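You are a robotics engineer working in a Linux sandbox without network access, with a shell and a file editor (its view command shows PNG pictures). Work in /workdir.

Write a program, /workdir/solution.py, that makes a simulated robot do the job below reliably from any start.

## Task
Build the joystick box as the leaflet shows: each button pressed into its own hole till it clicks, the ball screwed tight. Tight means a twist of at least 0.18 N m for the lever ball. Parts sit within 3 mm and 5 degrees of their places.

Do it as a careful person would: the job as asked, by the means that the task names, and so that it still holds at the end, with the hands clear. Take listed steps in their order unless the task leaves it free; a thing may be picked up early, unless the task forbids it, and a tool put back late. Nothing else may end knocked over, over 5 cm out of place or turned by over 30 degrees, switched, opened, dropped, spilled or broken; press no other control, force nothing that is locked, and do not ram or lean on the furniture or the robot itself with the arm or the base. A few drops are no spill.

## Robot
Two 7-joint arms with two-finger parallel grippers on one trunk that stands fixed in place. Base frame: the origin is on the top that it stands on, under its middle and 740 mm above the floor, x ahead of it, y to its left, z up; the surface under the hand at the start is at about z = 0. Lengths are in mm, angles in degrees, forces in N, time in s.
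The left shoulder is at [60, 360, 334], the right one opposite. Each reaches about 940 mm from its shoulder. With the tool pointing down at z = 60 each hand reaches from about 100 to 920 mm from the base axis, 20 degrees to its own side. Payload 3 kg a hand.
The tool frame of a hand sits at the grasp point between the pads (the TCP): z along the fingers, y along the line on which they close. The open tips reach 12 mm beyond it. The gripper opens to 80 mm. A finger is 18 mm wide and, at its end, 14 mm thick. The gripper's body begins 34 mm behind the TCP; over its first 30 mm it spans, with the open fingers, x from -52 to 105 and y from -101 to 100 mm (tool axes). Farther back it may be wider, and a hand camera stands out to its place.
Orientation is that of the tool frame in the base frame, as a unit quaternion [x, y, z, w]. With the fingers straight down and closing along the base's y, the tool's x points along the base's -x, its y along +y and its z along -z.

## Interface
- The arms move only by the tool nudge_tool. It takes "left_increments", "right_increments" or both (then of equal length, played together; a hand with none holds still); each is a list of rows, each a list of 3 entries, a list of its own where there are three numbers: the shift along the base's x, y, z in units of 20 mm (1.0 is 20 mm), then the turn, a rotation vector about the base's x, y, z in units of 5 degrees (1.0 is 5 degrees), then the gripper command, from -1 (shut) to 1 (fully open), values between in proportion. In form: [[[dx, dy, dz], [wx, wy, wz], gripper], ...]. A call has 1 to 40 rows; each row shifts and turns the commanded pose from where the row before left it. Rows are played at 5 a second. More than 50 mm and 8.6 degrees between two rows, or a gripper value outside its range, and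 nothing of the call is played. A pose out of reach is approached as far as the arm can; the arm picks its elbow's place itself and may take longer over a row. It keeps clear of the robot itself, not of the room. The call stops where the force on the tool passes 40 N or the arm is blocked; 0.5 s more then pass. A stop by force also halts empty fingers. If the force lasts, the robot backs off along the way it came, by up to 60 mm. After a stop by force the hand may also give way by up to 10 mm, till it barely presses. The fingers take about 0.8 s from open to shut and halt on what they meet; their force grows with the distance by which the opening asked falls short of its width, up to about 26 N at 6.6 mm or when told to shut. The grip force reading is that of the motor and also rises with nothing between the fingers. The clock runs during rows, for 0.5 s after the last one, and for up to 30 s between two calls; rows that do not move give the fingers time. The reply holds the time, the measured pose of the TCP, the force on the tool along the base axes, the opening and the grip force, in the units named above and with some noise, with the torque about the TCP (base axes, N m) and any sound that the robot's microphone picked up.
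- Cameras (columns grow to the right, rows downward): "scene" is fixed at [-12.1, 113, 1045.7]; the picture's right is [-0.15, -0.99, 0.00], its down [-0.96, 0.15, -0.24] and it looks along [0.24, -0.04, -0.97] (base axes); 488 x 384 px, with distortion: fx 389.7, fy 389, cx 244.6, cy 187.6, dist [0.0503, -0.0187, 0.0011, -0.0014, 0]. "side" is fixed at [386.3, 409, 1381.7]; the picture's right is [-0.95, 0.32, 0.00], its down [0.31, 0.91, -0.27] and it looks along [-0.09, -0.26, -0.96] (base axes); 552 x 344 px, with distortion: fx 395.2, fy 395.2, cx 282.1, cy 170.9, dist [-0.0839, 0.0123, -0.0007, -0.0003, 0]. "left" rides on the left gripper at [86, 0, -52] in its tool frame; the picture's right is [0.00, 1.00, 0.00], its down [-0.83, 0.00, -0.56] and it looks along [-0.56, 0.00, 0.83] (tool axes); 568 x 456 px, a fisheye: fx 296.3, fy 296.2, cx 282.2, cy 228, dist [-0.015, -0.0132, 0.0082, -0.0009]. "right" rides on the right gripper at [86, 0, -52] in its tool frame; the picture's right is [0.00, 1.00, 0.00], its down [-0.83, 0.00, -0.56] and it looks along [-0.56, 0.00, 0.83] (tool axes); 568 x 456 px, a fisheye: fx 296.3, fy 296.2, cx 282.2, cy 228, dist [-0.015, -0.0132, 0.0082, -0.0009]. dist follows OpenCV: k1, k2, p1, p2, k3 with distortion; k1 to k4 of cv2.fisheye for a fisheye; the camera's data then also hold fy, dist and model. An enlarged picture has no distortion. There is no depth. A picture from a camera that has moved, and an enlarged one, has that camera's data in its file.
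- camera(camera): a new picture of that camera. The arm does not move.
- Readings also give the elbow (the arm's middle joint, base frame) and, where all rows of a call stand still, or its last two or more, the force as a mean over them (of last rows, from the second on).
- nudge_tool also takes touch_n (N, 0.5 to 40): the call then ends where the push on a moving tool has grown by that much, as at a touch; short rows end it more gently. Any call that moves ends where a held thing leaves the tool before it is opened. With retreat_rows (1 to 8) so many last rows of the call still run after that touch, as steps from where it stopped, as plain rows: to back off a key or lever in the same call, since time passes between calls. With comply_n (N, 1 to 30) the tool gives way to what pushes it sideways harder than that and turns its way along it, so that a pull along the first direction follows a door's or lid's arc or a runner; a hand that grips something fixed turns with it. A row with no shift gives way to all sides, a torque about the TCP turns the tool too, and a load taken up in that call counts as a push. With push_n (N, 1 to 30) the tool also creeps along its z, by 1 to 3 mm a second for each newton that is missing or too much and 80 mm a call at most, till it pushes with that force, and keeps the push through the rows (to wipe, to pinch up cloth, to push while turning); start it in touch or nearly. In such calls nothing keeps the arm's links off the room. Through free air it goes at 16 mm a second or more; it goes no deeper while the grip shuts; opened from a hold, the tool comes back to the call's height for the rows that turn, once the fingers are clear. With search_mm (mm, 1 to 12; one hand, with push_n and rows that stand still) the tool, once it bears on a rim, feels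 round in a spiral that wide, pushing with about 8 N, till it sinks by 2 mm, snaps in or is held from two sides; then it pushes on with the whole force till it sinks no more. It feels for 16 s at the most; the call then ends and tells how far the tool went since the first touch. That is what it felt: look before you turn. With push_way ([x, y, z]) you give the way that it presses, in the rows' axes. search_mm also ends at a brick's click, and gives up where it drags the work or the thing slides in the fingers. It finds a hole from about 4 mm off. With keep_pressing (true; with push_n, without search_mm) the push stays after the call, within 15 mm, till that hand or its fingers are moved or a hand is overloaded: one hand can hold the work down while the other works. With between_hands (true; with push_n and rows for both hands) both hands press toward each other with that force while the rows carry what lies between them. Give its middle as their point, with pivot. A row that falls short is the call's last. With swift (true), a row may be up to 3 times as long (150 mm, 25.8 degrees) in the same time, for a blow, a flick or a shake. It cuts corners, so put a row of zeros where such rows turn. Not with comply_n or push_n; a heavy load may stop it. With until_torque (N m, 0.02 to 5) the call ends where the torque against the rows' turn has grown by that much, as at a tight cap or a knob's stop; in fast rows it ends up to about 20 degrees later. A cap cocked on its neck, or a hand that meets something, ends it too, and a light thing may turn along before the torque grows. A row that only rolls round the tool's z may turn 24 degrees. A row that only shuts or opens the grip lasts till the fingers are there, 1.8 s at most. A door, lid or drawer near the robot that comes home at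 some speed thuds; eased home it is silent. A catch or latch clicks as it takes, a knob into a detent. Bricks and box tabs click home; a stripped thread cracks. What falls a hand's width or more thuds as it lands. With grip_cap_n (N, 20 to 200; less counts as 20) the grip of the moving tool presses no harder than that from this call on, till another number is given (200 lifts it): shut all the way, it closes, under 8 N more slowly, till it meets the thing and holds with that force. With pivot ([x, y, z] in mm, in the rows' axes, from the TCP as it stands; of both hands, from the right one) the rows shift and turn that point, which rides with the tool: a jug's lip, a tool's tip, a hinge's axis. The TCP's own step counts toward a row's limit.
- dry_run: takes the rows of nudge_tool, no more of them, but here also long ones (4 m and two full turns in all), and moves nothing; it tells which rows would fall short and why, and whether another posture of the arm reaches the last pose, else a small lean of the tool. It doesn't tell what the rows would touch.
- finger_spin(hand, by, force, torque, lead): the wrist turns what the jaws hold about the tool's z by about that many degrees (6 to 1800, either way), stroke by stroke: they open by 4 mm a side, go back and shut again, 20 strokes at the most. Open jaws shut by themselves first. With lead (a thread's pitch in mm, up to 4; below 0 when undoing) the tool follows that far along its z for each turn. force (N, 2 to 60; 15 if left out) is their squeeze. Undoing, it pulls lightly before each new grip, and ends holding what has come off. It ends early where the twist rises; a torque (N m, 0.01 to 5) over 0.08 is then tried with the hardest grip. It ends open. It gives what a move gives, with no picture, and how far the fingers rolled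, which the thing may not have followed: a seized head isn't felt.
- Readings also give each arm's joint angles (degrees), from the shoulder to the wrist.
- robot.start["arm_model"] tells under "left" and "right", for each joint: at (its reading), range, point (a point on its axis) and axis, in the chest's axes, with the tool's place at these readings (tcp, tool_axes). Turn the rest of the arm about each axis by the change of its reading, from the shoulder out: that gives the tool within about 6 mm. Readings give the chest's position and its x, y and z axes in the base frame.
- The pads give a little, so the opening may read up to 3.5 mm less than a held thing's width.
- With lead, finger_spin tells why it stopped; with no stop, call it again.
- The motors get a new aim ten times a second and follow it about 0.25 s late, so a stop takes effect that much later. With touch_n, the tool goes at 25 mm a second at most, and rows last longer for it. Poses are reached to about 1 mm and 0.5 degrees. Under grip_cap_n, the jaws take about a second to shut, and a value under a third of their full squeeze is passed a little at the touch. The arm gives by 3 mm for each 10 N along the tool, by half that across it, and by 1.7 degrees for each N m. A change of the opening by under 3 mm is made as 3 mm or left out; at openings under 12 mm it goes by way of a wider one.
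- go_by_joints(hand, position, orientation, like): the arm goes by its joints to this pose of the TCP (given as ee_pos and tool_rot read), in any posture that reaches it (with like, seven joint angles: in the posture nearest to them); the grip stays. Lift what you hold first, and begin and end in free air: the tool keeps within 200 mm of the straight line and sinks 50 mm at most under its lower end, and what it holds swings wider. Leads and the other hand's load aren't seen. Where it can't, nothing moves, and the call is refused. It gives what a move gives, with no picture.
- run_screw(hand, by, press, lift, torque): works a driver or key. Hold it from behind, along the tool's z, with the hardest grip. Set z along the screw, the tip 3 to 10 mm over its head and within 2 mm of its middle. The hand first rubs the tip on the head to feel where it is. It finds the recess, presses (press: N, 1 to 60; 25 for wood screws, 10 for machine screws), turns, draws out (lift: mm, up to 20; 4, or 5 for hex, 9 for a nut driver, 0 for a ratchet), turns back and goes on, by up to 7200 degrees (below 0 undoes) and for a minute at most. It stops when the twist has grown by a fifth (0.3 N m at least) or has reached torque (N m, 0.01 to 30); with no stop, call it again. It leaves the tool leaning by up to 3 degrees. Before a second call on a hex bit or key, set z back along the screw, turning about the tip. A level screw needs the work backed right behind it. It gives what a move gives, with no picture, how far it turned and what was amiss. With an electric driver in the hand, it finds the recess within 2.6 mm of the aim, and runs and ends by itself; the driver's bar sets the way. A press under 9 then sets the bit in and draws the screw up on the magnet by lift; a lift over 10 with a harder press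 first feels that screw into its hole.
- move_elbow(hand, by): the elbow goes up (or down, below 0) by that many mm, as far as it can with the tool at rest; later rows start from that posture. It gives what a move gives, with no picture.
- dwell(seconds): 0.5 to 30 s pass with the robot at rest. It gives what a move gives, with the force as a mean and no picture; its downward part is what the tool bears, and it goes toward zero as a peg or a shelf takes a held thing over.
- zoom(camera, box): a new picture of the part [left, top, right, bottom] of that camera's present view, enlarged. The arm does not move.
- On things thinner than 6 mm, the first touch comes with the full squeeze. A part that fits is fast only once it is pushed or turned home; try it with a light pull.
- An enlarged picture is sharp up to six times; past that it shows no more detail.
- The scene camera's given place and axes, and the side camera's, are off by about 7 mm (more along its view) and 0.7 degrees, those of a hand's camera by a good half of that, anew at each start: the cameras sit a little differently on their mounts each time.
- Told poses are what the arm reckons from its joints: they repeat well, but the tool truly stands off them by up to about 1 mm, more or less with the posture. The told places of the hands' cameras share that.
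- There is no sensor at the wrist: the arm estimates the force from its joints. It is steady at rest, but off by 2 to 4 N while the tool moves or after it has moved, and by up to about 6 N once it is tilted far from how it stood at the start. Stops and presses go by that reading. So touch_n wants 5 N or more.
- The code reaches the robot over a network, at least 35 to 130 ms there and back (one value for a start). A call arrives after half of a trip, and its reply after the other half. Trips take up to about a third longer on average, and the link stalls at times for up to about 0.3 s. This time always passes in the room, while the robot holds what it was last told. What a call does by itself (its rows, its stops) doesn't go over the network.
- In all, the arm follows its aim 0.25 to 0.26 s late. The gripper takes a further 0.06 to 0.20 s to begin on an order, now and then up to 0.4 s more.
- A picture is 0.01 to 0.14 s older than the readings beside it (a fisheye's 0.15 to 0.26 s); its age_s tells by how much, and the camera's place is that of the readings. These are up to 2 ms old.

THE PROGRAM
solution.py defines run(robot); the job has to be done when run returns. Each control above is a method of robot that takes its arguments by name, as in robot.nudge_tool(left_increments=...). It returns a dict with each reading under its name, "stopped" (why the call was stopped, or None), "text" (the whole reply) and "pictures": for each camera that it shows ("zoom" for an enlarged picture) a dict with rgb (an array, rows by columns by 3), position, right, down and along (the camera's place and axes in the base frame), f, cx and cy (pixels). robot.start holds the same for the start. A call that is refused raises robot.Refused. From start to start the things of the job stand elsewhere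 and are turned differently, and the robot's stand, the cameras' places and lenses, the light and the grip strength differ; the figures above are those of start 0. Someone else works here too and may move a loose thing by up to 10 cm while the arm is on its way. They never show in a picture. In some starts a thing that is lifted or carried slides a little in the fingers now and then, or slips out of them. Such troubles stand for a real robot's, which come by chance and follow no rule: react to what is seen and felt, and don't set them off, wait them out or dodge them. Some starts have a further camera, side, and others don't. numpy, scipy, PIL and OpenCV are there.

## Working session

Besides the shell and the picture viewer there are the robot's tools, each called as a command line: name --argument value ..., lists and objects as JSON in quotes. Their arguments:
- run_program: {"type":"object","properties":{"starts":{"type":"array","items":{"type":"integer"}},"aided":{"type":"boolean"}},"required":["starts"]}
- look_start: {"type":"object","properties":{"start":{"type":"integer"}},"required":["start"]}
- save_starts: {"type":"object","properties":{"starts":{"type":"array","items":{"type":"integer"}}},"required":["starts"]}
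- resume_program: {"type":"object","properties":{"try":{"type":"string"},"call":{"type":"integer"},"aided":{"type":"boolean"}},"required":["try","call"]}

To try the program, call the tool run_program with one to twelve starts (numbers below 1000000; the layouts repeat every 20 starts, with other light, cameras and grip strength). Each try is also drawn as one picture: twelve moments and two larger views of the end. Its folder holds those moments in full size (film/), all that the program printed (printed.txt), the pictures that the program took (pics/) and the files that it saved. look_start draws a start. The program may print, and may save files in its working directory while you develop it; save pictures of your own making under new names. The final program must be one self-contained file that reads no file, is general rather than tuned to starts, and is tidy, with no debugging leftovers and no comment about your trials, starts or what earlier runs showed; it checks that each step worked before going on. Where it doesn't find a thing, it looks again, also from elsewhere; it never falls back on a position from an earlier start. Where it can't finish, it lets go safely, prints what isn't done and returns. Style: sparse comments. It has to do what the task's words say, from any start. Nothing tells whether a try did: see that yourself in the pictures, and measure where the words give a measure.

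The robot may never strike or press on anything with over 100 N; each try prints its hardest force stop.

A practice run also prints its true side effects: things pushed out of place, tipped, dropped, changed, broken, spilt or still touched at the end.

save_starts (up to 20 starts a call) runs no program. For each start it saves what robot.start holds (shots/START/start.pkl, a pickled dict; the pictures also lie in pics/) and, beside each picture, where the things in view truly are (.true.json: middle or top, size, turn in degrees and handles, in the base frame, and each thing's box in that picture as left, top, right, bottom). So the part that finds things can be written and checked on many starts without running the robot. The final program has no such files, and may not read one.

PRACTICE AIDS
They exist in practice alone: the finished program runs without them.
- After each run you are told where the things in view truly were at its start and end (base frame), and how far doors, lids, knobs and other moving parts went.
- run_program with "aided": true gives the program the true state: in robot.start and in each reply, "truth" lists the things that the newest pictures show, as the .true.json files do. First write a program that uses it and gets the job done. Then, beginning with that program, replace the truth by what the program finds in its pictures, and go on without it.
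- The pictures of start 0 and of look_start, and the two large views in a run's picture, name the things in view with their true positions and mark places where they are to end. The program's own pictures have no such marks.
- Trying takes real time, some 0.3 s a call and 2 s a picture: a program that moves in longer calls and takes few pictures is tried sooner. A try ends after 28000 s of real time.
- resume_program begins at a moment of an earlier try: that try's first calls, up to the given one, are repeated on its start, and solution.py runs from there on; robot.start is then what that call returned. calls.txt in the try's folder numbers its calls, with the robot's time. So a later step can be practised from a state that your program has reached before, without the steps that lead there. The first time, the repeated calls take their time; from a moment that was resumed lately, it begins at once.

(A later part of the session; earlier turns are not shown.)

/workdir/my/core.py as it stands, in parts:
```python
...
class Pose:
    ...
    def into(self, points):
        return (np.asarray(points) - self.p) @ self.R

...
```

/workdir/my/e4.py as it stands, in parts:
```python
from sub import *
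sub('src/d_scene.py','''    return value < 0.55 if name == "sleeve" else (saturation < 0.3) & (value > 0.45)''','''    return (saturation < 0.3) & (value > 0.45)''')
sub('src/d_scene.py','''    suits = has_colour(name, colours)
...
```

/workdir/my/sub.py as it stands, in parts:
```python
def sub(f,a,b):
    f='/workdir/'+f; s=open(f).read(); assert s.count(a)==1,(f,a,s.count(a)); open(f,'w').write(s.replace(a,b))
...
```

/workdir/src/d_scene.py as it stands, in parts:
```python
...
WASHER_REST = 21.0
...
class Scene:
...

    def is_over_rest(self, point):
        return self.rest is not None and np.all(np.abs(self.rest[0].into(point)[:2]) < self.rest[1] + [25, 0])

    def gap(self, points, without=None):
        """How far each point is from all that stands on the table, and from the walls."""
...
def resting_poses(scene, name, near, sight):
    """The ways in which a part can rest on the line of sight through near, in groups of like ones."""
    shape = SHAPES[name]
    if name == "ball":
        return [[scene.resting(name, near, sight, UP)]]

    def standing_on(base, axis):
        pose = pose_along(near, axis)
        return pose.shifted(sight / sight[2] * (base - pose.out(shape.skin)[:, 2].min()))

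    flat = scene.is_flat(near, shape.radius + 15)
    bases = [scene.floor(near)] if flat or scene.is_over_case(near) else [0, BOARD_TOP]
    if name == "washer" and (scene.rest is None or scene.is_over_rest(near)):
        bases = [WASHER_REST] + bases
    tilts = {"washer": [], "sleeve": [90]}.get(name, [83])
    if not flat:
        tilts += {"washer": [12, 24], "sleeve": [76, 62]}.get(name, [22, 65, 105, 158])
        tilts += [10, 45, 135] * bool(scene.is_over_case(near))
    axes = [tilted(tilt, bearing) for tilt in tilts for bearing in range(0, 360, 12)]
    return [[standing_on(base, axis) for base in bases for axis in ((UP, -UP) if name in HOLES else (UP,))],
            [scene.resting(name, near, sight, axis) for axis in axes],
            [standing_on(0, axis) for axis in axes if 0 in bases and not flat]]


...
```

```bash
cd /workdir && cat src/g_job.py
```

```text
# Viewpoints over the table: place, yaw and pitch of the left and of the right hand.
STATIONS = [((400, 270, 370, 0, 32), (400, -190, 370, 0, 32)),
            ((400, 270, 370, 0, 4), (400, -190, 370, 0, 4)),
            ((420, 380, 380, 50, 20), (420, -300, 380, -50, 20)),
            ((320, 200, 380, -60, 30), (320, -140, 380, 60, 30)),
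            ((500, 220, 400, -20, 35), (500, -160, 400, 20, 35))]
PARKING = {hand: Pose(shoulder + [420, 0, 390], tool_axes(0, -35)) for hand, shoulder in SHOULDERS.items()}
SEARCH_ORDER = sorted(STEPS, key=lambda name: (name not in ("ball", "washer"), name == "white"))
PROOF = {**dict.fromkeys(STEPS, 0.45), "white": 0.52, "sleeve": 0.5, "washer": 0.6, "ball": 0.6}

ATTEMPTS, CRAMPED, TIGHT = 16, 34, 0.25


class Job:
    def __init__(self, robot):
        self.robot, self.scene = robot, Scene()
        self.arms = {hand: Arm(robot, hand) for hand in SHOULDERS}
        self.arm, self.white = self.arms["right"], {}
        self.is_stale = True
        self.is_placed = self.is_tight = self.was_held = self.has_rolled = False
        self.tried, self.misses = [], 0

    # Getting about

    def both_arms(self):
        return sorted(self.arms.values(), key=lambda arm: arm is not self.arm)

    def travel(self, arm, goal):
        if self.scene.leaflet is None:
            route = np.vstack([arm.angles, arm.chain.postures([goal], 0)])
        else:
            route = find_route(self.scene, arm, [goal])
        if route is None:
            raise Blocked(f"the {arm.hand} arm has no clear way")
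        arm.travel(route, goal)

    def park(self, arm):
        if not arm.is_at(PARKING[arm.hand], 10, 5):
            self.travel(arm, PARKING[arm.hand])

    def use(self, arm):
        self.arm = arm
        self.park(self.both_arms()[1])

    def go_to(self, arm, stops):
        """Goes to the first of the stops, if the arm can go on to the others from there."""
        self.use(arm)
        route = find_route(self.scene, arm, stops)
        if route is None or any("no clear posture" in arm.try_out([stop]) for stop in stops):
            return False
        try:
            arm.travel(route, stops[0])
        except Blocked:
            return False
        return "fall short" not in arm.try_out(stops)

    def repeats(self, tool):
        """A cost for doing the same thing as before once more."""
        return 3 * sum(np.linalg.norm(tool.p - old.p) < 30 and np.linalg.norm(turn_between(old.R, tool.R)) < 25
                       for old in self.tried)

    # Finding things

    def tour(self):
        for station in STATIONS:
            goals = {hand: Pose(np.array(at[:3], float), tool_axes(*at[3:])) for hand, at in zip(SHOULDERS, station)}
            for arm in self.both_arms():
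                with suppress(Blocked):
                    self.travel(arm, goals[arm.hand])
            for arm in self.arms.values():
                yield arm, arm.look()

    def set_up(self):
        scene, seen = self.scene, []
        for arm in self.arms.values():
            arm.move(Pose(np.r_[arm.pose.p[:2], 400], arm.pose.R), 45)
        for arm, view in self.tour():
            seen.append((arm, view))
            case, support = find_case(view, leeway=10)
            if support > 0.6:
                # Until the camera is calibrated, the known height of the case tells its own.
                error = UP * (case.p[2] - CASE_TOP)
                view.eye, scene.case = view.eye.shifted(-error), scene.case or case.shifted(-error)
            if len(seen) >= 4 and scene.case and self.map_furniture([view for _, view in seen]):
                break
        else:
            raise Trouble("the case, its board and the leaflet were not all found")
        for arm in self.arms.values():
            self.calibrate(arm)
        for arm, view in seen:
            view.set_mount(arm.mount)
        self.map_furniture([view for _, view in seen])

    def map_furniture(self, views):
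        board, on_board = find_board(views, self.scene.case)
        leaflet, on_leaflet = find_leaflet(views[2:], self.scene.case)
        if min(on_board, on_leaflet) > 0.3:
            self.scene.board, self.scene.leaflet = board, leaflet
        return self.scene.leaflet is not None

    def calibrate(self, arm):
        self.use(arm)
        side, middle, sightings = np.sign(SHOULDERS[arm.hand][1]), self.scene.case.out([-10, 0, 0]), []
        for yaw, pitch in ((55, 5), (0, 32), (-85, 5), (-40, 15), (20, 0), (90, 20), (-60, 25)):
            with suppress(Blocked):
                self.travel(arm, facing(middle, 215, tool_axes(side * yaw, pitch)))
                arm.stay(2)
                view = arm.zoom(middle, 115)
                case, support = case_in_camera(view)
                sightings += [(view.tool, case)] if support > 0.7 else []
            if len(sightings) >= 3:
                mount, case, agree = fit_mount(sightings[-3:])
                if agree:
                    arm.mount, self.scene.case = mount, case
                    return
        raise Trouble(f"the {arm.hand} camera could not be calibrated on the case")

    def survey(self, wanted):
        """Finds anew where the case and the loose parts lie."""
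        scene, found, rest, has_case = self.scene, {}, None, False
        for count, (arm, view) in enumerate(self.tour()):
            has_case = has_case or self.locate_case(view)
            ground = GroundMap(view, scene)
            self.white.setdefault(arm.hand, ground.white)
            rest = rest or ground.find_rest()
            scene.rest = rest or scene.rest
            missing = [name for name in SEARCH_ORDER if name not in (*found, *scene.fitted, self.arm.holds)]
            for name in missing:
                areas = (False, True) if name == wanted and self.was_held else (False,)
                for spot in (spot for area in areas for spot in ground.spots(name, 0.68 if count < 4 else 0.5, area)):
                    if name not in found and all(np.linalg.norm(spot - part.p) > 24 for part in found.values()):
                        part = self.identify(arm, arm.zoom(spot, 45), name, spot)
                        found.update({name: part} if part else {})
            if has_case and (set(missing) <= set(found) or (count >= 5 and wanted in (None, *found))):
                break
        scene.loose, self.is_stale = found, False
        self.has_rolled |= wanted == "ball" and self.was_held
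        if wanted not in (None, *found):
            raise Trouble(f"the {wanted} part was not found")

    def locate_case(self, view):
        """Checks in a wide view that the case is where it was, or finds it anew."""
        scene = self.scene
        case, support = fit_level([view], case_edges(scene.fitted), scene.case, (6, 4, 2.5, 2))
        if support < 0.55:
            case, support = find_case(view, scene.fitted)
        if support > 0.55 and np.abs(case.out(SHAFT) - scene.case.out(SHAFT)).max() > 3:
            scene.case = case
        return support > 0.55

    def identify(self, arm, view, name, near):
        scene, white, reach = self.scene, self.white[arm.hand], 17 if name == "white" else 9
        part, support = examine(view, scene, name, near, white, reach)
        if support < PROOF[name]:
            return None
        rival = LOOKALIKES.get(name)
        if rival and rival not in scene.fitted and examine(view, scene, rival, near, white, reach)[1] > support:
            return None
        return part

    def refit_case(self, view):
        scene, arm = self.scene, self.arm
        filled = [name for name in scene.fitted if name in HOLES]
        bodies = {name: Pose(scene.seat(name), np.eye(3)) for name in filled}
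        bodies.update({arm.holds: view.tool @ arm.held} if arm.holds else {})
        screens = [(pose, -SHAPES[name].half_size, SHAPES[name].half_size) for name, pose in bodies.items()]
        start = Pose(np.r_[scene.case.p[:2], CASE_TOP], scene.case.R)
        case, support = fit_level([view], case_edges(filled), start, (6, 4, 2, 1.2, 1), screens, leeway=1)
        if support < 0.45:
            raise Trouble("the case is not where it was")
        scene.case = case

    def measure_held(self, view):
        """Finds how the part sits in the fingers, where it may have slid or turned. Tells whether it was seen."""
        arm = self.arm

        def fit_from(start):
            def doubts(pose):
                held = view.tool.inverse() @ pose
                return np.r_[(held.p - start.p) / [4, 0.7, 1.5], (held.axis - start.axis) / [0.03, 0.01, 0.03]]

            return fit_part(view, arm.holds, view.tool @ start, (3, 2, 1.5, 1, 0.7), doubts)

        pose, support = fit_from(arm.held)
        if support < 0.55:
            slides = [*product((-4, 0, 4), (-4, 0, 4, 8), (-12, 0, 12)), *product((0,), (0,), range(-48, 49, 8))]
            fits = [fit_from(arm.held.nudged(np.array([x, 0, z, 0, pivot, 0]))) for x, z, pivot in slides]
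            other, more = max(fits, key=lambda fit: fit[1])
            pose, support = (other, more) if more > support + 0.08 else (pose, support)
        if support > 0.3:
            arm.held = view.tool.inverse() @ pose
        return support > 0.3

    def hole_seen_by(self, eye):
        """The axis of the held ball in the tool frame, if its hole shows to this arm's camera."""
        arm = self.arm
        start, screens = arm.pose @ arm.held, [(arm.pose, *box) for box in hand_boxes(arm.width)]
        view = eye.zoom(start.p, 30)
        ball = fit_part(view, "ball", start, (4, 2.5, 1.5, 1), lambda pose: (pose.p - start.p) / 2, screens)[0]
        axis = find_ball_axis(view, ball.p, screens)
        return None if axis is None else axis @ arm.pose.R

    def find_hole(self):
        """Shows the held ball to both cameras. A hole that does not show faces the palm or is under a pad."""
        arm, other = self.both_arms()
        side = np.sign(SHOULDERS[other.hand][1])
        shown = Pose(np.array([self.scene.case.p[0] + 20, -100 * side, 240]), tool_axes(90 * side, -85))
        axis = self.hole_seen_by(arm)
        if axis is None:
            self.travel(arm, shown)
        for yaw, pitch in ((0, -45), (40, -40), (-40, -40), (0, 25)):
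            if axis is None:
                with suppress(Blocked):
                    self.travel(other, facing(shown.p, 230, tool_axes(yaw - 90 * side, pitch)))
                    axis = self.hole_seen_by(other)
        if axis is None:
            axis = arm.held.axis if arm.held.axis[2] > 0.5 else np.array([0.0, 1, 0])
        arm.held = pose_along(arm.held.p, axis)

    def height_over_seat(self, name):
        """How far above its seat a part is seen on the case, or None if it is not there."""
        seat = self.scene.seat(name)
        view = self.arm.zoom(seat + UP * 8, 40)

        def doubts(pose):
            return np.r_[(pose.p - seat)[:2] / 0.7, pose.axis[:2] / 0.03]

        starts = [Pose(seat + UP * rise, np.eye(3)) for rise in np.arange(0, HANDLING[name].entry, 4)]
        fits = [fit_part(view, name, start, (2.5, 1.5, 1, 0.7), doubts, self.scene.screens()) for start in starts]
        pose, support = max(fits, key=lambda fit: fit[1])
        return pose.p[2] - seat[2] if support > 0.4 and np.linalg.norm((pose.p - seat)[:2]) < 3 else None

    def find_on_seat(self, name):
        """The height of a part over its seat, looked at from other sides if need be."""
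        arm, seat = self.arm, self.scene.seat(name)
        height = self.height_over_seat(name) if np.linalg.norm(arm.pose.p - seat) < 150 else None
        for yaw in (0, 80, -80):
            if height is None:
                with suppress(Trouble):
                    self.travel(arm, facing(seat, 190, tool_axes(heading(seat - SHOULDERS[arm.hand]) + yaw, 15)))
                    self.refit_case(arm.zoom(self.scene.case.p, 130))
                    height = self.height_over_seat(name)
        if height is None:
            self.is_placed = False
            raise Trouble(f"the {name} part is not in its place")
        return height

    # Handling parts

    def come_before(self, name, grasp):
        return (has_way_back(self.scene, grasp.tool, grasp.opening, name)
                and self.go_to(grasp.arm, [backed(grasp.tool, STANDOFF), grasp.tool]))

    def look_closely(self, name, expected):
        arm = self.arm
        view = arm.zoom(expected.p, 42)
        part, support = examine(view, self.scene, name, expected.p, self.white[arm.hand], like=expected)
        if support < PROOF[name] + 0.08:
            is_likely = support > PROOF[name] - 0.13 and np.linalg.norm(part.p - expected.p) < 5
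            part = self.identify(arm, view, name, expected.p) or (part if is_likely else None)
        if part is None:
            raise Trouble(f"the {name} part is no longer where it was seen")
        return part

    def shove(self, name):
        """Pushes a part out of a tight spot with shut fingers. Tells whether there was a way to."""
        options = shoves(self.scene, self.both_arms(), name)[:20]
        for arm, first, last in sorted(options, key=lambda option: self.repeats(option[1])):
            arm.grip(0)
            if has_way_back(self.scene, first, 0) and self.go_to(arm, [backed(first, STANDOFF), first, last]):
                self.tried, self.misses = [*self.tried, first], 0
                arm.move(backed(first, 25))
                if not arm.shift(first.p - arm.aim.p, 5, touch_n=8):
                    arm.shift(last.p - first.p, 9, touch_n=9)
                    arm.shift(unit(first.p - last.p) * 6)
                arm.move(backed(arm.aim, STANDOFF))
                return True
        return False

    def approach(self, name):
        """Brings an open hand before a part and looks at it closely. Gives the pose for the grasp."""
        scene = self.scene
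        for _ in range(3):
            ranked = rank_grasps(scene, self.both_arms(), name, scene.loose[name])
            ranked.sort(key=lambda grasp: grasp.cost + self.repeats(grasp.tool))
            is_cramped = not ranked or ranked[0].cost + 4 * self.misses > CRAMPED
            if is_cramped and not scene.is_over_case(scene.loose[name].p) and self.shove(name):
                raise Trouble(f"the {name} part had to be pushed into the open")
            grasp = next((grasp for grasp in ranked[:80] if self.come_before(name, grasp)), None)
            if grasp is None:
                raise Trouble(f"the {name} part cannot be reached")
            self.tried.append(grasp.tool)
            self.arm.grip(grasp.opening)
            expected = scene.loose[name]
            part = scene.loose[name] = self.look_closely(name, expected)
            twist = swing(expected.axis, part.axis)
            tool = Pose(part.p, turn(twist)) @ grasp.tool.shifted(-expected.p)
            if np.linalg.norm(twist) < 10 and room(scene, [tool], grasp.opening, name)[0] > 0.5:
                return tool
        raise Trouble(f"the {name} part does not lie still")

    def pick(self, name):
        tool = self.approach(name)
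        arm, part, opening = self.arm, self.scene.loose.pop(name), self.arm.opening
        arm.move(backed(tool, 25))
        touched = arm.shift(tool.p - arm.aim.p, 5, touch_n=10)
        if not touched:
            arm.settle(tool, 1.0)
            arm.grip(0)
        held = arm.pose.inverse() @ part
        is_across = abs(held.axis[1]) < 0.1
        is_sure = is_across and held.axis[2] < -0.5
        if touched or not (-2.5 if is_sure else -9) < arm.width + 1 - HANDLING[name].width < (2.5 if is_sure else 25):
            arm.grip(opening)
            arm.move(backed(tool, STANDOFF))
            self.misses += 1
            raise Trouble(f"the {name} part was not gripped")
        axis = held.axis * [1, not is_across, 1] * (-1 if name == "sleeve" and held.axis[2] > 0 else 1)
        arm.holds, arm.held, self.misses = name, pose_along(held.p * [1, 0, 1], axis), 0
        lifted = arm.aim.shifted(UP * 14)
        if has_way_back(self.scene, lifted, arm.width):
            arm.move(lifted, 7)
        arm.move(backed(arm.aim, STANDOFF - 10), 15)

    def set_down(self):
        """Puts the held part on a free place, from where it can be taken better."""
        arm, scene, name = self.arm, self.scene, self.arm.holds
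        tool = next((tool for tool in placings(scene, arm, self.both_arms())
                     if self.go_to(arm, [tool.shifted(UP * 50), tool, backed(tool, STANDOFF)])), None)
        if tool is None:
            raise Trouble(f"there is no place to put the {name} part down")
        arm.move(tool.shifted(UP * 10))
        arm.shift(-UP * 10.5, 3, touch_n=6)
        part = arm.pose @ arm.held
        arm.let_go(open_width(name))
        arm.move(backed(arm.aim, STANDOFF))
        scene.loose[name] = laid(scene, name, part)
        self.has_rolled = name == "ball" and scene.loose[name].axis[2] < 0.999

    def bring_over_seat(self, name):
        """Gives the height over the seat at which the part can be let go, or None if the grasp does not suit."""
        arm, scene, how = self.arm, self.scene, HANDLING[name]
        if not suits_fitting(name, arm.held.axis):
            return None
        options = [(rise, holding_at(arm.held, scene.seat(name) + UP * rise, uprighted(arm.held, tool_axes(yaw))))
                   for rise in how.releases for yaw in range(0, 360, 15)]
        rises, tools = zip(*options)
        costs = (burdens(scene, arm, tools, how.width + 8, least=0.5) + turning(arm, tools) / 150
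                 + np.array(rises) / 5 + [self.repeats(tool) for tool in tools])
        for rise, tool in cheapest(costs, options):
            if self.go_to(arm, [tool.shifted(UP * (how.entry + HOVER - rise)), tool]):
                self.tried.append(tool)
                return rise
        return None

    def lower_in(self, name, release):
        """Lowers the held part into its hole or over the shaft, feeling for the way. Tells whether it went in."""
        arm, scene, how = self.arm, self.scene, HANDLING[name]

        def is_inside():
            if name == "ball":  # it goes on by only a little, so a small slide in the fingers would mislead
                self.measure_held(arm.zoom(arm.pose.p, 40))
            return (arm.pose @ arm.held).p[2] - scene.seat(name)[2] <= how.inside

        for _ in range(3):
            view = arm.zoom(arm.pose.out([0, 0, 70]), 200)
            if not (self.measure_held(view) and suits_fitting(name, arm.held.axis)):
                return False
            self.refit_case(view)
            above = holding_at(arm.held, scene.seat(name) + UP * (how.entry + 3), uprighted(arm.held, arm.aim.R))
            if room(scene, [above.shifted(-UP * (how.entry + 3 - release))], how.width + 8)[0] < -1:
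                return False
            arm.move(above, 10)
            arm.settle(above, 0.3)
            arm.shift(-UP * (how.entry + 3 - release), 3 if how.entry > 30 else 2, touch_n=12 if name in HOLES else 7)
            if is_inside():
                return True
            arm.stay(3, push_n=6, search_mm=4, push_way=[0, 0, -1])
            if is_inside():
                return True
            arm.move(above.shifted(UP * (HOVER - 3)))
        return False

    def place(self, name):
        """Takes the held part to its seat and leaves it there, or puts it down for another grasp."""
        arm = self.arm
        if self.has_rolled:  # only a ball that has stood on its foot is straight enough for the thread
            self.find_hole()
            return self.set_down()
        release = self.bring_over_seat(name)
        if release is not None and self.lower_in(name, release):
            self.is_placed, self.is_tight = True, name == "ball" and self.screw()
            arm.let_go(HANDLING[name].width + 8)
            arm.shift(UP * 55)
        else:
            self.set_down()
            self.has_rolled |= name == "ball" and release is not None

    def screw(self):
        """Turns the ball on for as long as the jaws find it. Tells whether it is tight."""
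        return any(self.arm.width > 8 and self.arm.spin(1800, TIGHT) for _ in range(4))

    def come_over(self, point, opening):
        """Brings an upright hand over a point on the case. Gives its arm."""
        tools = [Pose(point, tool_axes(yaw)) for yaw in range(0, 360, 15)]
        for arm in self.both_arms():
            for tool in cheapest(burdens(self.scene, arm, tools, opening) + turning(arm, tools) / 40, tools):
                if self.go_to(arm, [tool.shifted(UP * 35), tool]):
                    arm.grip(opening)
                    return arm
        raise Trouble("no hand can get over the seat")

    def press_home(self, name):
        top = self.scene.seat(name) + UP * (SHAPES[name].half_height + 12)
        arm = self.come_over(top, 0)
        arm.move(Pose(top + UP * 6, arm.aim.R))
        arm.settle(Pose(top + UP * 6, arm.aim.R), 1.0)
        arm.shift(-UP * 9, 1.2, touch_n=6)
        for depth in (4, 2, 2, 1.5, 1.5, 1.5, 1.5, 1.5):
            if not arm.clicks and arm.force[2] < 32:
                arm.press(depth)
        arm.shift(UP * 50)
        if not arm.clicks:
            raise Trouble(f"the {name} button did not click")

    def tighten_ball(self, height):
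        middle = self.scene.seat("ball") + UP * height
        arm = self.come_over(middle, open_width("ball"))
        arm.shift(middle - arm.aim.p, 5, touch_n=10)
        self.is_tight = self.screw()
        arm.shift(UP * 55)

    def fit(self, name):
        """One go at a part, from wherever the last one ended."""
        is_loose = not (self.arm.holds or self.is_placed)
        if self.is_stale or (is_loose and name not in self.scene.loose):
            self.survey(name if is_loose else None)
        if is_loose:
            self.pick(name)
        if self.arm.holds:
            self.arm.clicks, self.was_held = 0, True
            self.place(name)
        if not self.is_placed:
            return
        height = self.find_on_seat(name)
        if name in HOLES:
            self.press_home(name)
        elif name == "ball" and (height > 2.5 or not self.is_tight):
            return self.tighten_ball(height)
        elif height > 2.5:
            raise Trouble(f"the {name} part has not gone all the way down")
        self.scene.fitted.append(name)

    def persist(self, name):
        """Tries a step until it is done, or until the same trouble keeps coming back."""
        self.is_placed, self.was_held, self.tried, troubles = False, False, [], []
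        for _ in range(ATTEMPTS):
            try:
                self.fit(name)
            except (Trouble, self.robot.Refused) as trouble:
                print(trouble)
                troubles.append(str(trouble))
                self.is_stale = True
            if name in self.scene.fitted:
                return
            if troubles and troubles[-5:] == troubles[-1:] * 5:
                break
        raise Trouble(f"gave up on the {name} part")

    def work(self):
        self.set_up()
        for name in STEPS:
            self.persist(name)

    def lower_and_let_go(self):
        arm = self.arm
        arm.shift(-UP * arm.pose.p[2], arm.pose.p[2] / 30, touch_n=6)
        arm.let_go(open_width(arm.holds))
        arm.move(backed(arm.aim, STANDOFF))

    def withdraw(self):
        for put_away in (self.set_down, self.lower_and_let_go):
            with suppress(Trouble, self.robot.Refused):
                if self.arm.holds:
                    put_away()
        for arm in self.both_arms():
            with suppress(Trouble, self.robot.Refused):
                self.park(arm)


def run(robot):
    job = Job(robot)
    try:
        job.work()
    except (Trouble, robot.Refused) as trouble:
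        print(trouble)
        print("not done:", ", ".join(name for name in STEPS if name not in job.scene.fitted))
    job.withdraw()
```

```bash
cd /workdir && cat src/e_arm.py && cat my/tight.py && cat my/build.py my/sub.py my/check.py
```

```text
def glide(start, end, step=20.0):
    """Poses on the straight way from start to end that ease in and out."""
    change = np.r_[end.p - start.p, turn_between(start.R, end.R)]
    size = max(np.linalg.norm(change[:3]) / step, np.linalg.norm(change[3:]) / 6)
    ramp = min(3, int(size + 0.5))
    count = int(np.ceil(size)) + ramp or 1
    speed = np.minimum(np.minimum(np.arange(1, count + 1), np.arange(count, 0, -1)), ramp + 1)
    return [start.nudged(share * change) for share in np.cumsum(speed) / speed.sum()]


def strides(first, last, degrees):
    """Postures on the straight way from the first to the last."""
    count = 1 + int(np.max(np.abs(last - first) * [1, 1, 1, 1, 1, 1, 0.25]) / degrees)
    return np.linspace(first, last, count + 1)[1:]


def stacked(poses):
    return np.array([pose.p for pose in poses]), np.array([pose.R for pose in poses])


class Chain:
    """The joints of an arm."""

    def __init__(self, start, hand):
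        model = start["arm_model"][hand]
        chest = Pose(np.array(start["chest position"]), np.array(start["chest axes"]).T)
        self.at, (self.low, self.high) = np.array(model["at"]), np.array(model["range"]).T
        self.low[3] = 40
        self.points, self.axes = chest.out(model["point"]), unit(model["axis"] @ chest.R.T)
        self.tool = chest @ Pose(np.array(model["tcp"]), Rotation.from_matrix(model["tool_axes"]).as_matrix().T)

    def frames(self, angles):
        """For each posture: the joints' points and axes, and the tool's place and axes."""
        turns = turn(((angles - self.at).T[..., None] * self.axes[:, None]).reshape(-1, 3)).reshape(7, -1, 3, 3)
        rotation, shift, points, axes = np.eye(3)[None], np.zeros((len(angles), 3)), [], []
        for point, axis, step in zip(self.points, self.axes, turns):
            points.append(rotation @ point + shift)
            rotation = rotation @ step
            axes.append(rotation @ axis)
            shift = points[-1] - rotation @ point
        return np.stack(points, 1), np.stack(axes, 1), rotation @ self.tool.p + shift, rotation @ self.tool.R

    def poses(self, angles):
        return [Pose(*tool) for tool in zip(*self.frames(angles)[2:])]

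    def paced(self, first, last, step):
        """Postures from the first to the last that move the tool by a row each."""
        fine = np.vstack([first, strides(first, last, 0.1)])
        places, tools = self.frames(fine)[2:]
        turns = np.degrees(Rotation.from_matrix(tools[1:] @ tools[:-1].transpose(0, 2, 1)).magnitude())
        rows = np.cumsum(np.maximum(np.linalg.norm(np.diff(places, axis=0), axis=1) / step, turns / 7))
        return fine[1 + np.searchsorted(rows, np.linspace(0, rows[-1], int(rows[-1]) + 2)[1:])]

    def step(self, angles, places, tools, free=(1,)):
        """Turns the free joints towards these tool poses. Also gives how far off the tool was."""
        points, axes, place, tool = self.frames(angles)
        miss = np.c_[(places - place) / 1000, Rotation.from_matrix(tools @ tool.transpose(0, 2, 1)).as_rotvec()]
        size = np.linalg.norm(miss * [4, 4, 4, 1, 1, 1], axis=1)
        slopes = np.concatenate([np.cross(axes, place[:, None] - points) / 1000, axes], -1) * np.c_[list(free)]
        pull = np.linalg.solve(slopes.transpose(0, 2, 1) @ slopes + 1e-4 * np.eye(6), miss[..., None])
        return angles + np.degrees(slopes @ pull)[..., 0] / np.maximum(1, size / 0.4)[:, None], size

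    def track(self, angles, path):
        """The postures along a path of the tool, on which the robot turns its joints as little as it can."""
        postures = [angles[None]]
        for pose in path:
            postures.append(self.step(self.step(postures[-1], pose.p, pose.R)[0], pose.p, pose.R)[0])
        return np.vstack(postures)

    def postures(self, poses, roll):
        """For each pose, the posture with the elbow up and the upper arm rolled by that much, or NaN."""
        places, tools = stacked(poses)
        angles = np.tile([0.0, -10, roll, 135, 0, 55, -45], (len(poses), 1))
        angles[:, 0] = self.axes[0, 2] * heading((places - self.points[0]).T) - roll
        for _ in range(16):
            angles, miss = self.step(angles, places, tools, free=(1, 1, 0, 1, 1, 1, 1))
        angles[:, 6] = wrap(angles[:, 6] + 45) - 45
        return np.where(miss[:, None] < 0.01, angles, np.nan)

    def margins(self, angles):
        return np.minimum(angles - self.low, self.high - angles)

    def balls(self, angles):
        """Centres and radii of balls that wrap the elbow, the forearm and the wrist."""
        points, axes, _, _ = self.frames(angles)
        elbow, wrist, inward = points[:, 3], points[:, 5], self.axes[0, 2] * axes[:, 5]
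        forearm = wrist + 200 * unit(elbow - wrist)
        centres = [elbow + 45 * axes[:, 3], elbow - 45 * axes[:, 3], forearm, wrist, wrist + 65 * inward,
                   (forearm + wrist) / 2 + 55 * inward]
        return np.stack(centres, 1), np.array([56, 56, 75, 70, 68, 68])


class Arm:
    def __init__(self, robot, hand):
        self.robot, self.hand, self.chain = robot, hand, Chain(robot.start, hand)
        self.mount, self.opening = np.zeros(6), 80.0
        self.holds = self.held = None
        self.clicks = 0
        self.read(robot.start)
        self.aim = self.pose

    def read(self, reply):
        self.pose = Pose(np.array(reply[f"{self.hand}_ee_pos"], float),
                         Rotation.from_quat(reply[f"{self.hand}_tool_rot"]).as_matrix())
        self.angles = np.array(reply[f"{self.hand}_joint angles"], float)
        self.width = reply[f"{self.hand}_grip_width"]
        self.force = np.array(reply[f"{self.hand}_force"], float)
        self.clicks += any(sound in str(reply.get("heard")) for sound in ("snap", "click"))

    def rows(self, path):
        return {f"{self.hand}_increments": [
            [((end.p - start.p) / 20).tolist(), (turn_between(start.R, end.R) / 5).tolist(), self.opening / 40 - 1]
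            for start, end in zip([self.aim, *path], path)]}

    def try_out(self, path):
        return self.robot.dry_run(**self.rows(path))["text"]

    def arrive(self, reply, aim, may_stop=False):
        self.read(reply)
        self.aim = aim if self.is_at(aim, 3, 2) and not reply["stopped"] else self.pose
        if self.holds and (self.width < 8 or "left the tool" in (reply["stopped"] or "")):
            name, self.holds = self.holds, None
            raise Trouble(f"the {name} part slipped out of the fingers")
        if reply["stopped"] and not may_stop:
            raise Trouble(reply["stopped"])

    def follow(self, path, **options):
        """Moves the tool through up to 40 poses. Tells whether a touch ended that."""
        try:
            reply = self.robot.nudge_tool(**self.rows(path), **options)
        except self.robot.Refused as refusal:
            raise Blocked(refusal) from refusal
        self.arrive(reply, path[-1], may_stop=bool(options))
        return bool(reply["stopped"])

    def travel(self, route, goal):
        """Leads the tool along a route of postures at a gentle pace, and keeps the elbow to it."""
        chain = self.chain
        for leg in range(1, len(route)):
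            postures = chain.paced(route[leg - 1], route[leg], 22 if self.holds else 36)
            path = chain.poses(postures)
            path[-1] = goal if leg == len(route) - 1 else path[-1]
            while path:
                foreseen = chain.track(self.angles, path[:39])[1:]
                drift = np.linalg.norm(chain.balls(foreseen)[0] - chain.balls(postures[:39])[0], axis=-1).max(1)
                count = min(len(drift), max(2, np.argmax(np.r_[drift > 15, True])))
                if "fall short" in self.try_out(path[:count]):
                    raise Blocked(f"the way of the {self.hand} arm is barred")
                self.follow(path[:count] + [path[count - 1]])
                if not self.is_at(path[count - 1], 10, 5):
                    raise Blocked(f"the {self.hand} arm fell short")
                self.take_posture(postures[count - 1])
                path, postures = path[count:], postures[count:]

    def take_posture(self, angles):
        if np.abs(angles - self.angles).max() > 6:
            with suppress(self.robot.Refused):
                orientation = Rotation.from_matrix(self.aim.R).as_quat().tolist()
                self.arrive(self.robot.go_by_joints(hand=self.hand, position=self.aim.p.tolist(),
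                                                    orientation=orientation, like=angles.tolist()), self.aim)

    def is_at(self, pose, distance, degrees):
        return (np.linalg.norm(pose.p - self.pose.p) < distance
                and np.linalg.norm(turn_between(self.pose.R, pose.R)) < degrees)

    def shift(self, by, step=20.0, **options):
        count = max(1, int(np.ceil(np.linalg.norm(by) / step)))
        path = [self.aim.shifted(by * (i + 1) / count) for i in range(count)]
        return self.follow(path + path[-1:], **options)

    def move(self, goal, step=20.0):
        path = glide(self.aim, goal, step)
        self.follow(path + path[-1:])

    def settle(self, goal, within):
        """Takes out what the hand lacks of a nearby goal."""
        for _ in range(4):
            if np.linalg.norm((goal.p - self.pose.p) * [1, 1, 0.5]) < within:
                break
            self.shift(goal.p - self.pose.p, 10)

    def press(self, depth):
        """Sinks the aim a little, so that the arm's give makes the force."""
        path = [self.aim.shifted(-UP * depth * share) for share in (0.25, 0.5, 0.75, 1, 1, 1)]
        if not self.follow(path, touch_n=30):
            self.aim = path[-1]

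    def stay(self, rows, **options):
        return self.follow([self.aim] * rows, **options)

    def grip(self, opening):
        self.opening = float(np.clip(opening, 0, 80))
        self.stay(2)

    def let_go(self, opening):
        self.holds = None
        self.grip(opening)

    def spin(self, by, torque):
        """Screws in what the jaws hold. Tells whether the torque was reached."""
        reply = self.robot.finger_spin(hand=self.hand, by=by, force=15, torque=torque, lead=1.0)
        self.read(reply)
        self.holds, self.aim, self.opening = None, self.pose, self.width
        return "torque asked" in (reply["stopped"] or "")

    def view(self, reply, key):
        return View(reply["pictures"][key], self.pose.p, self.mount, self.width)

    def look(self):
        return self.view(self.robot.camera(camera=self.hand), self.hand)

    def zoom(self, point, radius):
        """An enlarged picture of what lies within radius of a point."""
        wide = self.robot.start["pictures"][self.hand]
        lens = View(wide, self.pose.p, self.mount, self.width)
        lens.tool = self.pose
        lens.set_mount(self.mount)
        size = np.array(wide["rgb"].shape[1::-1])
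        half = int(np.clip(radius * lens.scale(point), 47, 0.4 * size.min()))
        middle = np.clip(lens.project(point), half + 1, size - half - 1).astype(int)
        box = [int(edge) for edge in (*(middle - half), *(middle + half))]
        return self.view(self.robot.zoom(camera=self.hand, box=box), "zoom")


# ---------------- development only: measures the twist that the ball holds ----------------
def work(s):
    s.set_up()
    for name in STEPS[-3:]:
        s.persist(name)
    middle = s.scene.seat('ball')
    a = s.come_over(middle, open_width('ball'))
    a.shift(middle - a.aim.p, 5, touch_n=10); a.grip(0); a.stay(5)
    def step(by, n=14):
        r = RB.nudge_tool(**{a.hand + '_increments': [[[0, 0, 0], [0, 0, t / 5], -1] for t in (by / 2, by / 2, 0, 0)]})
        T = [RB.nudge_tool(**{a.hand + '_increments': [[[0, 0, 0], [0, 0, 0], -1]]}) for _ in range(n)]
        a.read(T[-1]); a.aim = a.pose
        return np.mean([t[a.hand + '_torque'][2] for t in T]), np.std([t[a.hand + '_torque'][2] for t in T]), heading(a.pose.R[:, 0])
    yaw = lambda: (RB.camera(camera=a.hand), RB.T('ball')['yaw'])[1]
    base, sd, h0 = step(0, 30); y0 = yaw(); out = []
    for by in (.3, .3, .4, .5, .5, 1, 1, 1, 2, 2, 3, 3):
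        t, _, h = step(-by); out.append('%.1f:%.0f:%.2f' % (wrap(h0 - h), wrap(y0 - yaw()), t - base))
    _print('base %.2f sd %.2f; tool turn:ball turn:torque' % (base, sd), *out)
    a.grip(50); a.shift(UP * 55)
Job.work = work
import sys,glob
s=''.join(open(f).read() for f in sorted(glob.glob('/workdir/src/*.py')))
open('/workdir/my/core.py','w').write(s)
for t in sys.argv[1:]: s+=open('/workdir/my/%s.py'%t).read()
open('/workdir/solution.py','w').write(s)
compile(s,'solution.py','exec')
def sub(f,a,b):
    f='/workdir/'+f; s=open(f).read(); assert s.count(a)==1,(f,a,s.count(a)); open(f,'w').write(s.replace(a,b))
def between(f,a,b,new):
    f='/workdir/'+f; s=open(f).read(); i=s.index(a); j=s.index(b,i) if b else len(s); open(f,'w').write(s[:i]+new+s[j:])
# undefined global names, unused names, long lines
import ast,builtins,symtable,sys,re
f=sys.argv[1] if len(sys.argv)>1 else '/workdir/solution.py'; s=open(f).read(); top=symtable.symtable(s,f,'exec')
defined={x.get_name() for x in top.get_symbols() if x.is_assigned() or x.is_imported() or x.is_namespace()}|set(dir(builtins)); used=set()
def walk(t):
    for x in t.get_symbols():
        if x.is_referenced() and (x.is_global() or t is top): used.add(x.get_name())
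        if x.is_declared_global() and x.is_assigned(): defined.add(x.get_name())
    for c in t.get_children(): walk(c)
walk(top); print('undefined',used-defined,'unused',defined-used-set(dir(builtins)))
c=open('/workdir/my/core.py').read()
print('methods unused',[m for m in re.findall(r'    def (\w+)\(self',c) if not m.startswith('__') and len(re.findall(r'\.'+m+r'\b',c))==0])
print('long',[(i+1,len(l)) for i,l in enumerate(c.splitlines()) if len(l)>120],len(c.splitlines()),'lines')
```

```bash
cd /workdir && cat my/log.py my/rep.py; ls runs | tail -20; ls my
```

```text
# ---------------- development only ----------------
import pickle, time, traceback
np.set_printoptions(precision=1, suppress=True, linewidth=200)
class Rec:
    def __init__(s, robot):
        s._r = robot; s.start = robot.start; s.Refused = robot.Refused; s.last = robot.start; s.n = 0; s.truth = {}; s.pics = []
        s._t(robot.start)
    def _t(s, r):
        for t in r.get('truth') or []: s.truth[t['name']] = t
    def __getattr__(s, k):
        f = getattr(s._r, k)
        def g(**kw):
            try: r = f(**kw)
            except s.Refused as e: L('    REFUSED', k, e, np.array(kw.get('position', 0)), np.array(kw.get('like', 0))); s.n += 1; raise
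            s.n += 1; s._t(r)
            if k == 'go_by_joints':
                d = np.array(r[kw['hand'] + '_joint angles']) - kw['like']
                if np.abs(d).max() > 12 or r['stopped']: L('    POSTURE', np.array(kw['position']), np.array(kw['like']), d, r['stopped'])
            if 'left_ee_pos' in r: s.last = r
            o = {a: b for a, b in kw.items() if 'increments' not in a}
            if k == 'dry_run' and 'short' in r['text']: L('    dry', r['text'].replace(' would fall short','').replace(' (1 is at the shoulder)','')[:4]+' '+r['text'].split('(',1)[1][:170])
            if k in ('nudge_tool', 'finger_spin') and (o or r['stopped'] or r.get('heard')):
                h = kw.get('hand') or [a for a in kw if 'incr' in a][0].split('_')[0]
                L('    ', k, o, r[h + '_ee_pos'], 'F', r[h + '_force'], 'w', r[h + '_grip_width'], r.get('heard'), (r['stopped'] or '')[:100].replace('the force on the tool changed by as much as was asked', 'TOUCH')[:80], [v for a, v in r.items() if 'went since' in a or 'rolled' in a])
            return r
        return g
    def T(s, n):
        n = {'case': 'joystick case', 'red': 'red arc'}.get(n, n)
        for k, t in s.truth.items():
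            if n in k: return t
LOG = open('log.txt', 'w')
def L(*a): _print(f"[{RB.n} {RB.last['clock']:.0f}]", *a, file=LOG, flush=True)
_print = print
def print(*a): L('PRINT', *a); _print(*[str(x)[:90] for x in a])
def TR(n):
    t = RB.T(n); return (np.array(t['centre']), t['tilt']) if t else (np.full(3, np.nan), None)
def wrapf(owner, name, after):
    f = owner[name] if isinstance(owner, dict) else getattr(owner, name)
    def g(*a, **k):
        r = f(*a, **k); after(r, *a, **k); return r
    owner.__setitem__(name, g) if isinstance(owner, dict) else setattr(owner, name, g)
G = globals(); DUMP = []
def keep(kind, view, **k):
    v = dict(view.__dict__); v.pop('light'); v['rgb'] = cv2.imencode('.png', v['rgb'])[1]
    v['tool'] = (view.tool.p, view.tool.R); v['eye'] = (view.eye.p, view.eye.R); v['screens'] = [(a, b) for _, a, b in view.screens]
    sc = JB.scene; P = lambda p: p and (p.p, p.R)
    DUMP.append(dict(kind=kind, n=RB.n, view=v, case=P(sc.case), board=P(sc.board), leaflet=P(sc.leaflet), fitted=list(sc.fitted), white=JB.white, hand=JB.arm.hand,
                     truth={n: TR(n) for n in STEPS + ['case']}, **{a: P(b) if isinstance(b, Pose) else b for a, b in k.items()}))
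def _ex(r, view, scene, name, near, white, reach=9, like=None):
    L('  examine', name, 'like' if like else '', r[0].p, f'tilt {angle(r[0].axis, UP):.0f} sup {r[1]:.2f} err', r[0].p - TR(name)[0], TR(name)[1])
    if like: keep('close', view, name=name, like=like, pose=r[0])
wrapf(G, 'examine', _ex)
import collections, resource
FITS = []
def _fp(r, view, *a, **k):
    FITS.append((r, view))
    if len(FITS) > 1: FITS[-2] = (FITS[-2][0], None)
wrapf(G, 'fit_part', _fp)
wrapf(G, 'fit_level', lambda r, *a, **k: FITS.append((r, None)))
wrapf(G, 'fit_mount', lambda r, v: L('mount', r[0], r[1].p - TR('case')[0], r[2], f'yaw {heading(r[1].R[:, 0]):.2f}'))
wrapf(Job, 'map_furniture', lambda r, j, v: L('furniture', [round(f[0][1], 2) for f in FITS[-2:]], j.scene.board and j.scene.board.p, j.scene.leaflet and j.scene.leaflet.p))
wrapf(Job, 'refit_case', lambda r, j, v: L('  case', j.scene.case.p, f'{heading(j.scene.case.R[:, 0]):.1f} sup {FITS[-1][0][1]:.2f} err', (j.scene.case.p - TR('case')[0])[:2]))
_mh = Job.measure_held
def mh(j, v):
    b = j.arm.held; n0 = len(FITS); r = _mh(j, v); a = j.arm; p = v.tool @ a.held
    L('  held', b.p, '->', a.held.p, f'lean {lean_in_hand(b.axis):.1f} -> {lean_in_hand(a.held.axis):.1f} sup {max(f[0][1] for f in FITS[n0:]):.2f} err', p.p - TR(a.holds)[0], f'tilt {angle(p.axis, UP):.1f}', TR(a.holds)[1])
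    keep('held', v, name=a.holds, before=b, pose=a.held); return r
Job.measure_held = mh
def _hs(r, j, n):
    L('  over seat', r, f'{max(f[0][1] for f in FITS[-int(np.ceil(HANDLING[n].entry / 4)):]):.2f} true', TR(n)[0] - j.scene.seat(n), TR(n)[1]); keep('seat', FITS[-1][1], name=n)
wrapf(Job, 'height_over_seat', _hs)
wrapf(Job, 'pick', lambda r, j, n: L('PICKED', n, j.arm.hand, f'w {j.arm.width} lean {lean_in_hand(j.arm.held.axis):.0f} q {j.arm.angles}'))
wrapf(Job, 'set_down', lambda r, j: L('SET DOWN', j.arm.pose.p))
wrapf(Arm, 'settle', lambda r, a, goal, w: L('    settled', a.pose.p - goal.p, 'aim', a.aim.p - goal.p, 'rot', turn_between(goal.R, a.pose.R)))
def _fo(r, a, reply, aim, may_stop=False):
    if JB.scene.board is not None:
        g = arm_room(JB.scene, a, a.angles[None])[0]
        if g < 0: L('    ELBOW', a.hand, a.angles, f'gap {g:.0f}')
    if not may_stop and not a.is_at(aim, 3, 2): L('    short', a.hand, a.pose.p - aim.p, turn_between(aim.R, a.pose.R))
wrapf(G, 'find_route', lambda r, sc, a, stops: r is not None or L('    no route', a.hand, stops[0].p, 'tail', -stops[0].axis * 10))
wrapf(Job, 'survey', lambda r, j, w: L('SURVEY missing', [n for n in STEPS if n not in (*j.scene.loose, *j.scene.fitted)]))
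wrapf(Arm, 'arrive', _fo)
_ji = Job.__init__
def ji(j, r):
    global JB; JB = j; _ji(j, r)
Job.__init__ = ji
_run = run
def run(robot):
    global RB; RB = Rec(robot)
    try: _run(RB)
    except Exception: _print(traceback.format_exc()[-600:])
    L('END', len(JB.scene.fitted), f'cpu {time.process_time():.0f} mem {resource.getrusage(0).ru_maxrss // 1024}'); pickle.dump(DUMP, open('dump.pkl', 'wb'))
STATES = []
_tinit = Trouble.__init__
def tinit(t, *a):
    _tinit(t, *a); sc = JB.scene; P = lambda p: p and (p.p, p.R)
    STATES.append(dict(n=RB.n, why=str(a), case=P(sc.case), board=P(sc.board), leaflet=P(sc.leaflet), rest=sc.rest and (P(sc.rest[0]), sc.rest[1]), fitted=list(sc.fitted),
        loose={n: P(p) for n, p in sc.loose.items()}, hand=JB.arm.hand, truth=dict(RB.truth),
        arms={h: dict(angles=a.angles, pose=P(a.pose), holds=a.holds, held=P(a.held), mount=a.mount, width=a.width) for h, a in JB.arms.items()}))
    pickle.dump(STATES, open('states.pkl', 'wb'))
Trouble.__init__ = tinit
def _id(r, j, arm, view, name, near):
    if j.was_held: keep('ident', view, name=name, near=near, pose=r, arm=arm.hand)
wrapf(Job, 'identify', _id)
wrapf(G, 'find_ball_axis', lambda r, v, m, screens=(): screens and keep('hole', v, name='ball', near=m))
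wrapf(Job, 'find_hole', lambda r, j: L('HOLE', j.arm.held.axis * 10, f'tilt {angle((j.arm.pose @ j.arm.held).axis, UP):.0f}', TR('ball')[1]))
wrapf(Job, 'come_before', lambda r, j, n, g: r and L('GRASP', n, f'{g.cost:.0f}'))
wrapf(Job, 'shove', lambda r, j, n: L('SHOVE', n, r, j.scene.loose[n].p, j.arm.pose.p, j.arm.pose.axis * 10))
import sys,re,glob
N=60
for d in sorted(sum((glob.glob(f'/workdir/runs/{a}*') for a in sys.argv[1:]),[])):
    out=[]
    for l in open(d+'/log.txt').read().splitlines():
        n=l[1:].split()[0]; b=l.split('] ',1)[1].strip()
        if m:=re.match(r'PICKED (\w+) (\w)\w+ w (\S+) lean (\S+)',b): out.append(f'{m[1]}:{m[2]}{m[4]}')
        elif b.startswith('SET DOWN'): out.append('>')
        elif m:=re.match(r'DROPPED AT (.*)',b): out.append('\n  DROP'+re.sub(r'[\s.]+',' ',m[1]))
        elif b.startswith('PRINT') and 'dropped' not in b: out.append(f'<{n} {b[6:70]}>')
        elif m:=re.match(r'GRASP \w+ (\d+)',b): out.append(f'g{m[1]}')
        elif re.match(r'HOLE|ELBOW|END|SHOVE',b): out.append(f'({n} '+re.sub(r'\s+',' ',b)[:70]+')')
        elif 'search_mm' in b: out.append('S')
        elif 'no route' in b: out.append('nr')
    s=' '.join(out); s=re.sub(r'(nr ){2,}',lambda m:f'nr*{len(m[0])//3} ',s); s=re.sub(r'(<\d+ ([^>]*)> )(<\d+ \2> )+',lambda m:m[1]+f'x{m[0].count("<")} ',s)
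    print('==',d.split('/')[-1],s[:2500])
037_start672
038_start680
038_start681
038_start682
038_start683
038_start684
038_start685
038_start686
038_start687
038_start688
038_start689
039_start683
040_start690
040_start691
040_start695
041_start695
041_start715
041_start735
041_start755
041_start775
alltruth.txt
b1.py
base.py
build.py
c1.py
c2.py
c3.py
cal.pkl
casefit.pkl
casefit.py
check.py
core.py
core_old.py
d1.py
d10.py
d11.py
d12.py
d13.py
d14.py
d15.py
d16.py
d17.py
d18.py
d2.py
d3.py
d4.py
d5.py
d6.py
d7.py
d8.py
d9.py
drop.py
ds.py
e1.py
e2.py
e3.py
e4.py
e5.py
e6.py
e7.py
e8.py
e9.py
ed1.py
ed10.py
ed11.py
ed12.py
ed2.py
ed3.py
ed4.py
ed5.py
ed6.py
ed7.py
ed8.py
ed9.py
fits.pkl
fk.py
fp.py
g1.py
g2.py
geo.py
groove.py
h1.py
h2.py
hands.png
ld.py
log.py
m1.png
m2.png
meas.py
mk2.py
mont.py
o1.py
o10.py
o11.py
o12.py
o13.py
o2.py
o3.py
o4.py
o5.py
o6.py
o7.py
o8.py
o9.py
p1.py
p2.py
p3.py
p_ball.py
pk.py
pl1.py
r1.py
r2.py
rec.py
rep.py
scenes.pkl
scenes0.png
scenes1.png
showdry.py
sim.py
sim2.py
sim3.py
src_cartesian
src_ctx6
src_ctx7
src_ctx8
src_ctx9
st.py
sub.py
t_ball.py
t_body.py
t_collect.py
t_elbow.py
t_joint.py
t_wall.py
tab.py
tight.py
truth.py
u1.py
u2.py
u3.py
w1.py
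w2.py
```

```bash
cd /workdir/my && cat w2.py | head -40; python3 - <<'E'
from sub import *
sub('src/d_scene.py','''    def is_over_rest(self, point):
        return self.rest is not None and np.all(np.abs(self.rest[0].into(point)[:2]) < self.rest[1] + [25, 0])

''','')
sub('src/d_scene.py','''    if name == "washer" and (scene.rest is None or scene.is_over_rest(near)):
        bases = [WASHER_REST] + bases
''','''    if name == "washer" and scene.may_be_on_rest(near):
        bases = [WASHER_REST] + bases
''')
E
grep -n "is_over_rest\|\.rest\b\|WASHER_REST" ../src/*.py
```

```text
from ld import *
ims=[];seen=set()
for e in dumps('024','025','027'):
    if e['kind']=='held' and e['name']=='washer' and e['run'] not in seen:
        seen.add(e['run']); v=mkview(e['view']); sc=mkscene(e); held=PP(e['pose']); p=v.tool@held
        sc.case,_=fit_level([v], case_edges(list(HOLES)), Pose(np.r_[sc.case.p[:2], CASE_TOP], sc.case.R), (6, 4, 2, 1.2, 1), [(p,-SHAPES['washer'].half_size,SHAPES['washer'].half_size)], leeway=1)
        seat=sc.seat('sleeve')
        s,sup=fit_part(v,'sleeve',Pose(seat,np.eye(3)),(2,1.5,1,.7),lambda q:np.r_[(q.p-seat)/[1,1,.1],q.axis[:2]/.01],[(p,-SHAPES['washer'].half_size,SHAPES['washer'].half_size)])
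        L=[l for l in open(f"/workdir/runs/{e['run']}/log.txt") if e['n']<=int(l[1:].split()[0])<=e['n']+9 and 'nudge_tool' in l]
        pos=[np.array(eval(re.search(r'\} (\[.*?\])',l).group(1))) for l in L]
        goal=sc.seat('washer')-v.tool.R@held.p
        T=lambda d:(np.r_[d[:2],0]@v.tool.R)[:2]
        print(e['run'][4:],f'sleeve off {T(s.out([0,0,16])-seat)} sup {sup:.2f} | z {sc.case.p[2]:.1f}',[(T(q-goal).round(1).tolist(),float(q[2])) for q in pos[:2]])
        c=v.project(seat+UP*20).astype(int); k=4; im=draw(v,'sleeve',s,k=k,col=(0,255,0)); im=np.clip(im*1.6,0,255).astype(np.uint8); ims.append(im[(c[1]-50)*k:(c[1]+50)*k,(c[0]-50)*k:(c[0]+50)*k])
sheet(ims[:12],'/tmp/a.png',6,260)
../src/d_scene.py:5:WASHER_REST = 21.0
../src/d_scene.py:17:        self.case = self.board = self.leaflet = self.rest = None
../src/d_scene.py:32:        if self.rest is not None:
../src/d_scene.py:33:            frame, half = self.rest
../src/d_scene.py:77:        if self.rest is not None and without != "washer":
../src/d_scene.py:78:            frame, half = self.rest
../src/d_scene.py:304:        bases = [WASHER_REST] + bases
../src/g_job.py:128:            scene.rest = rest or scene.rest
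```

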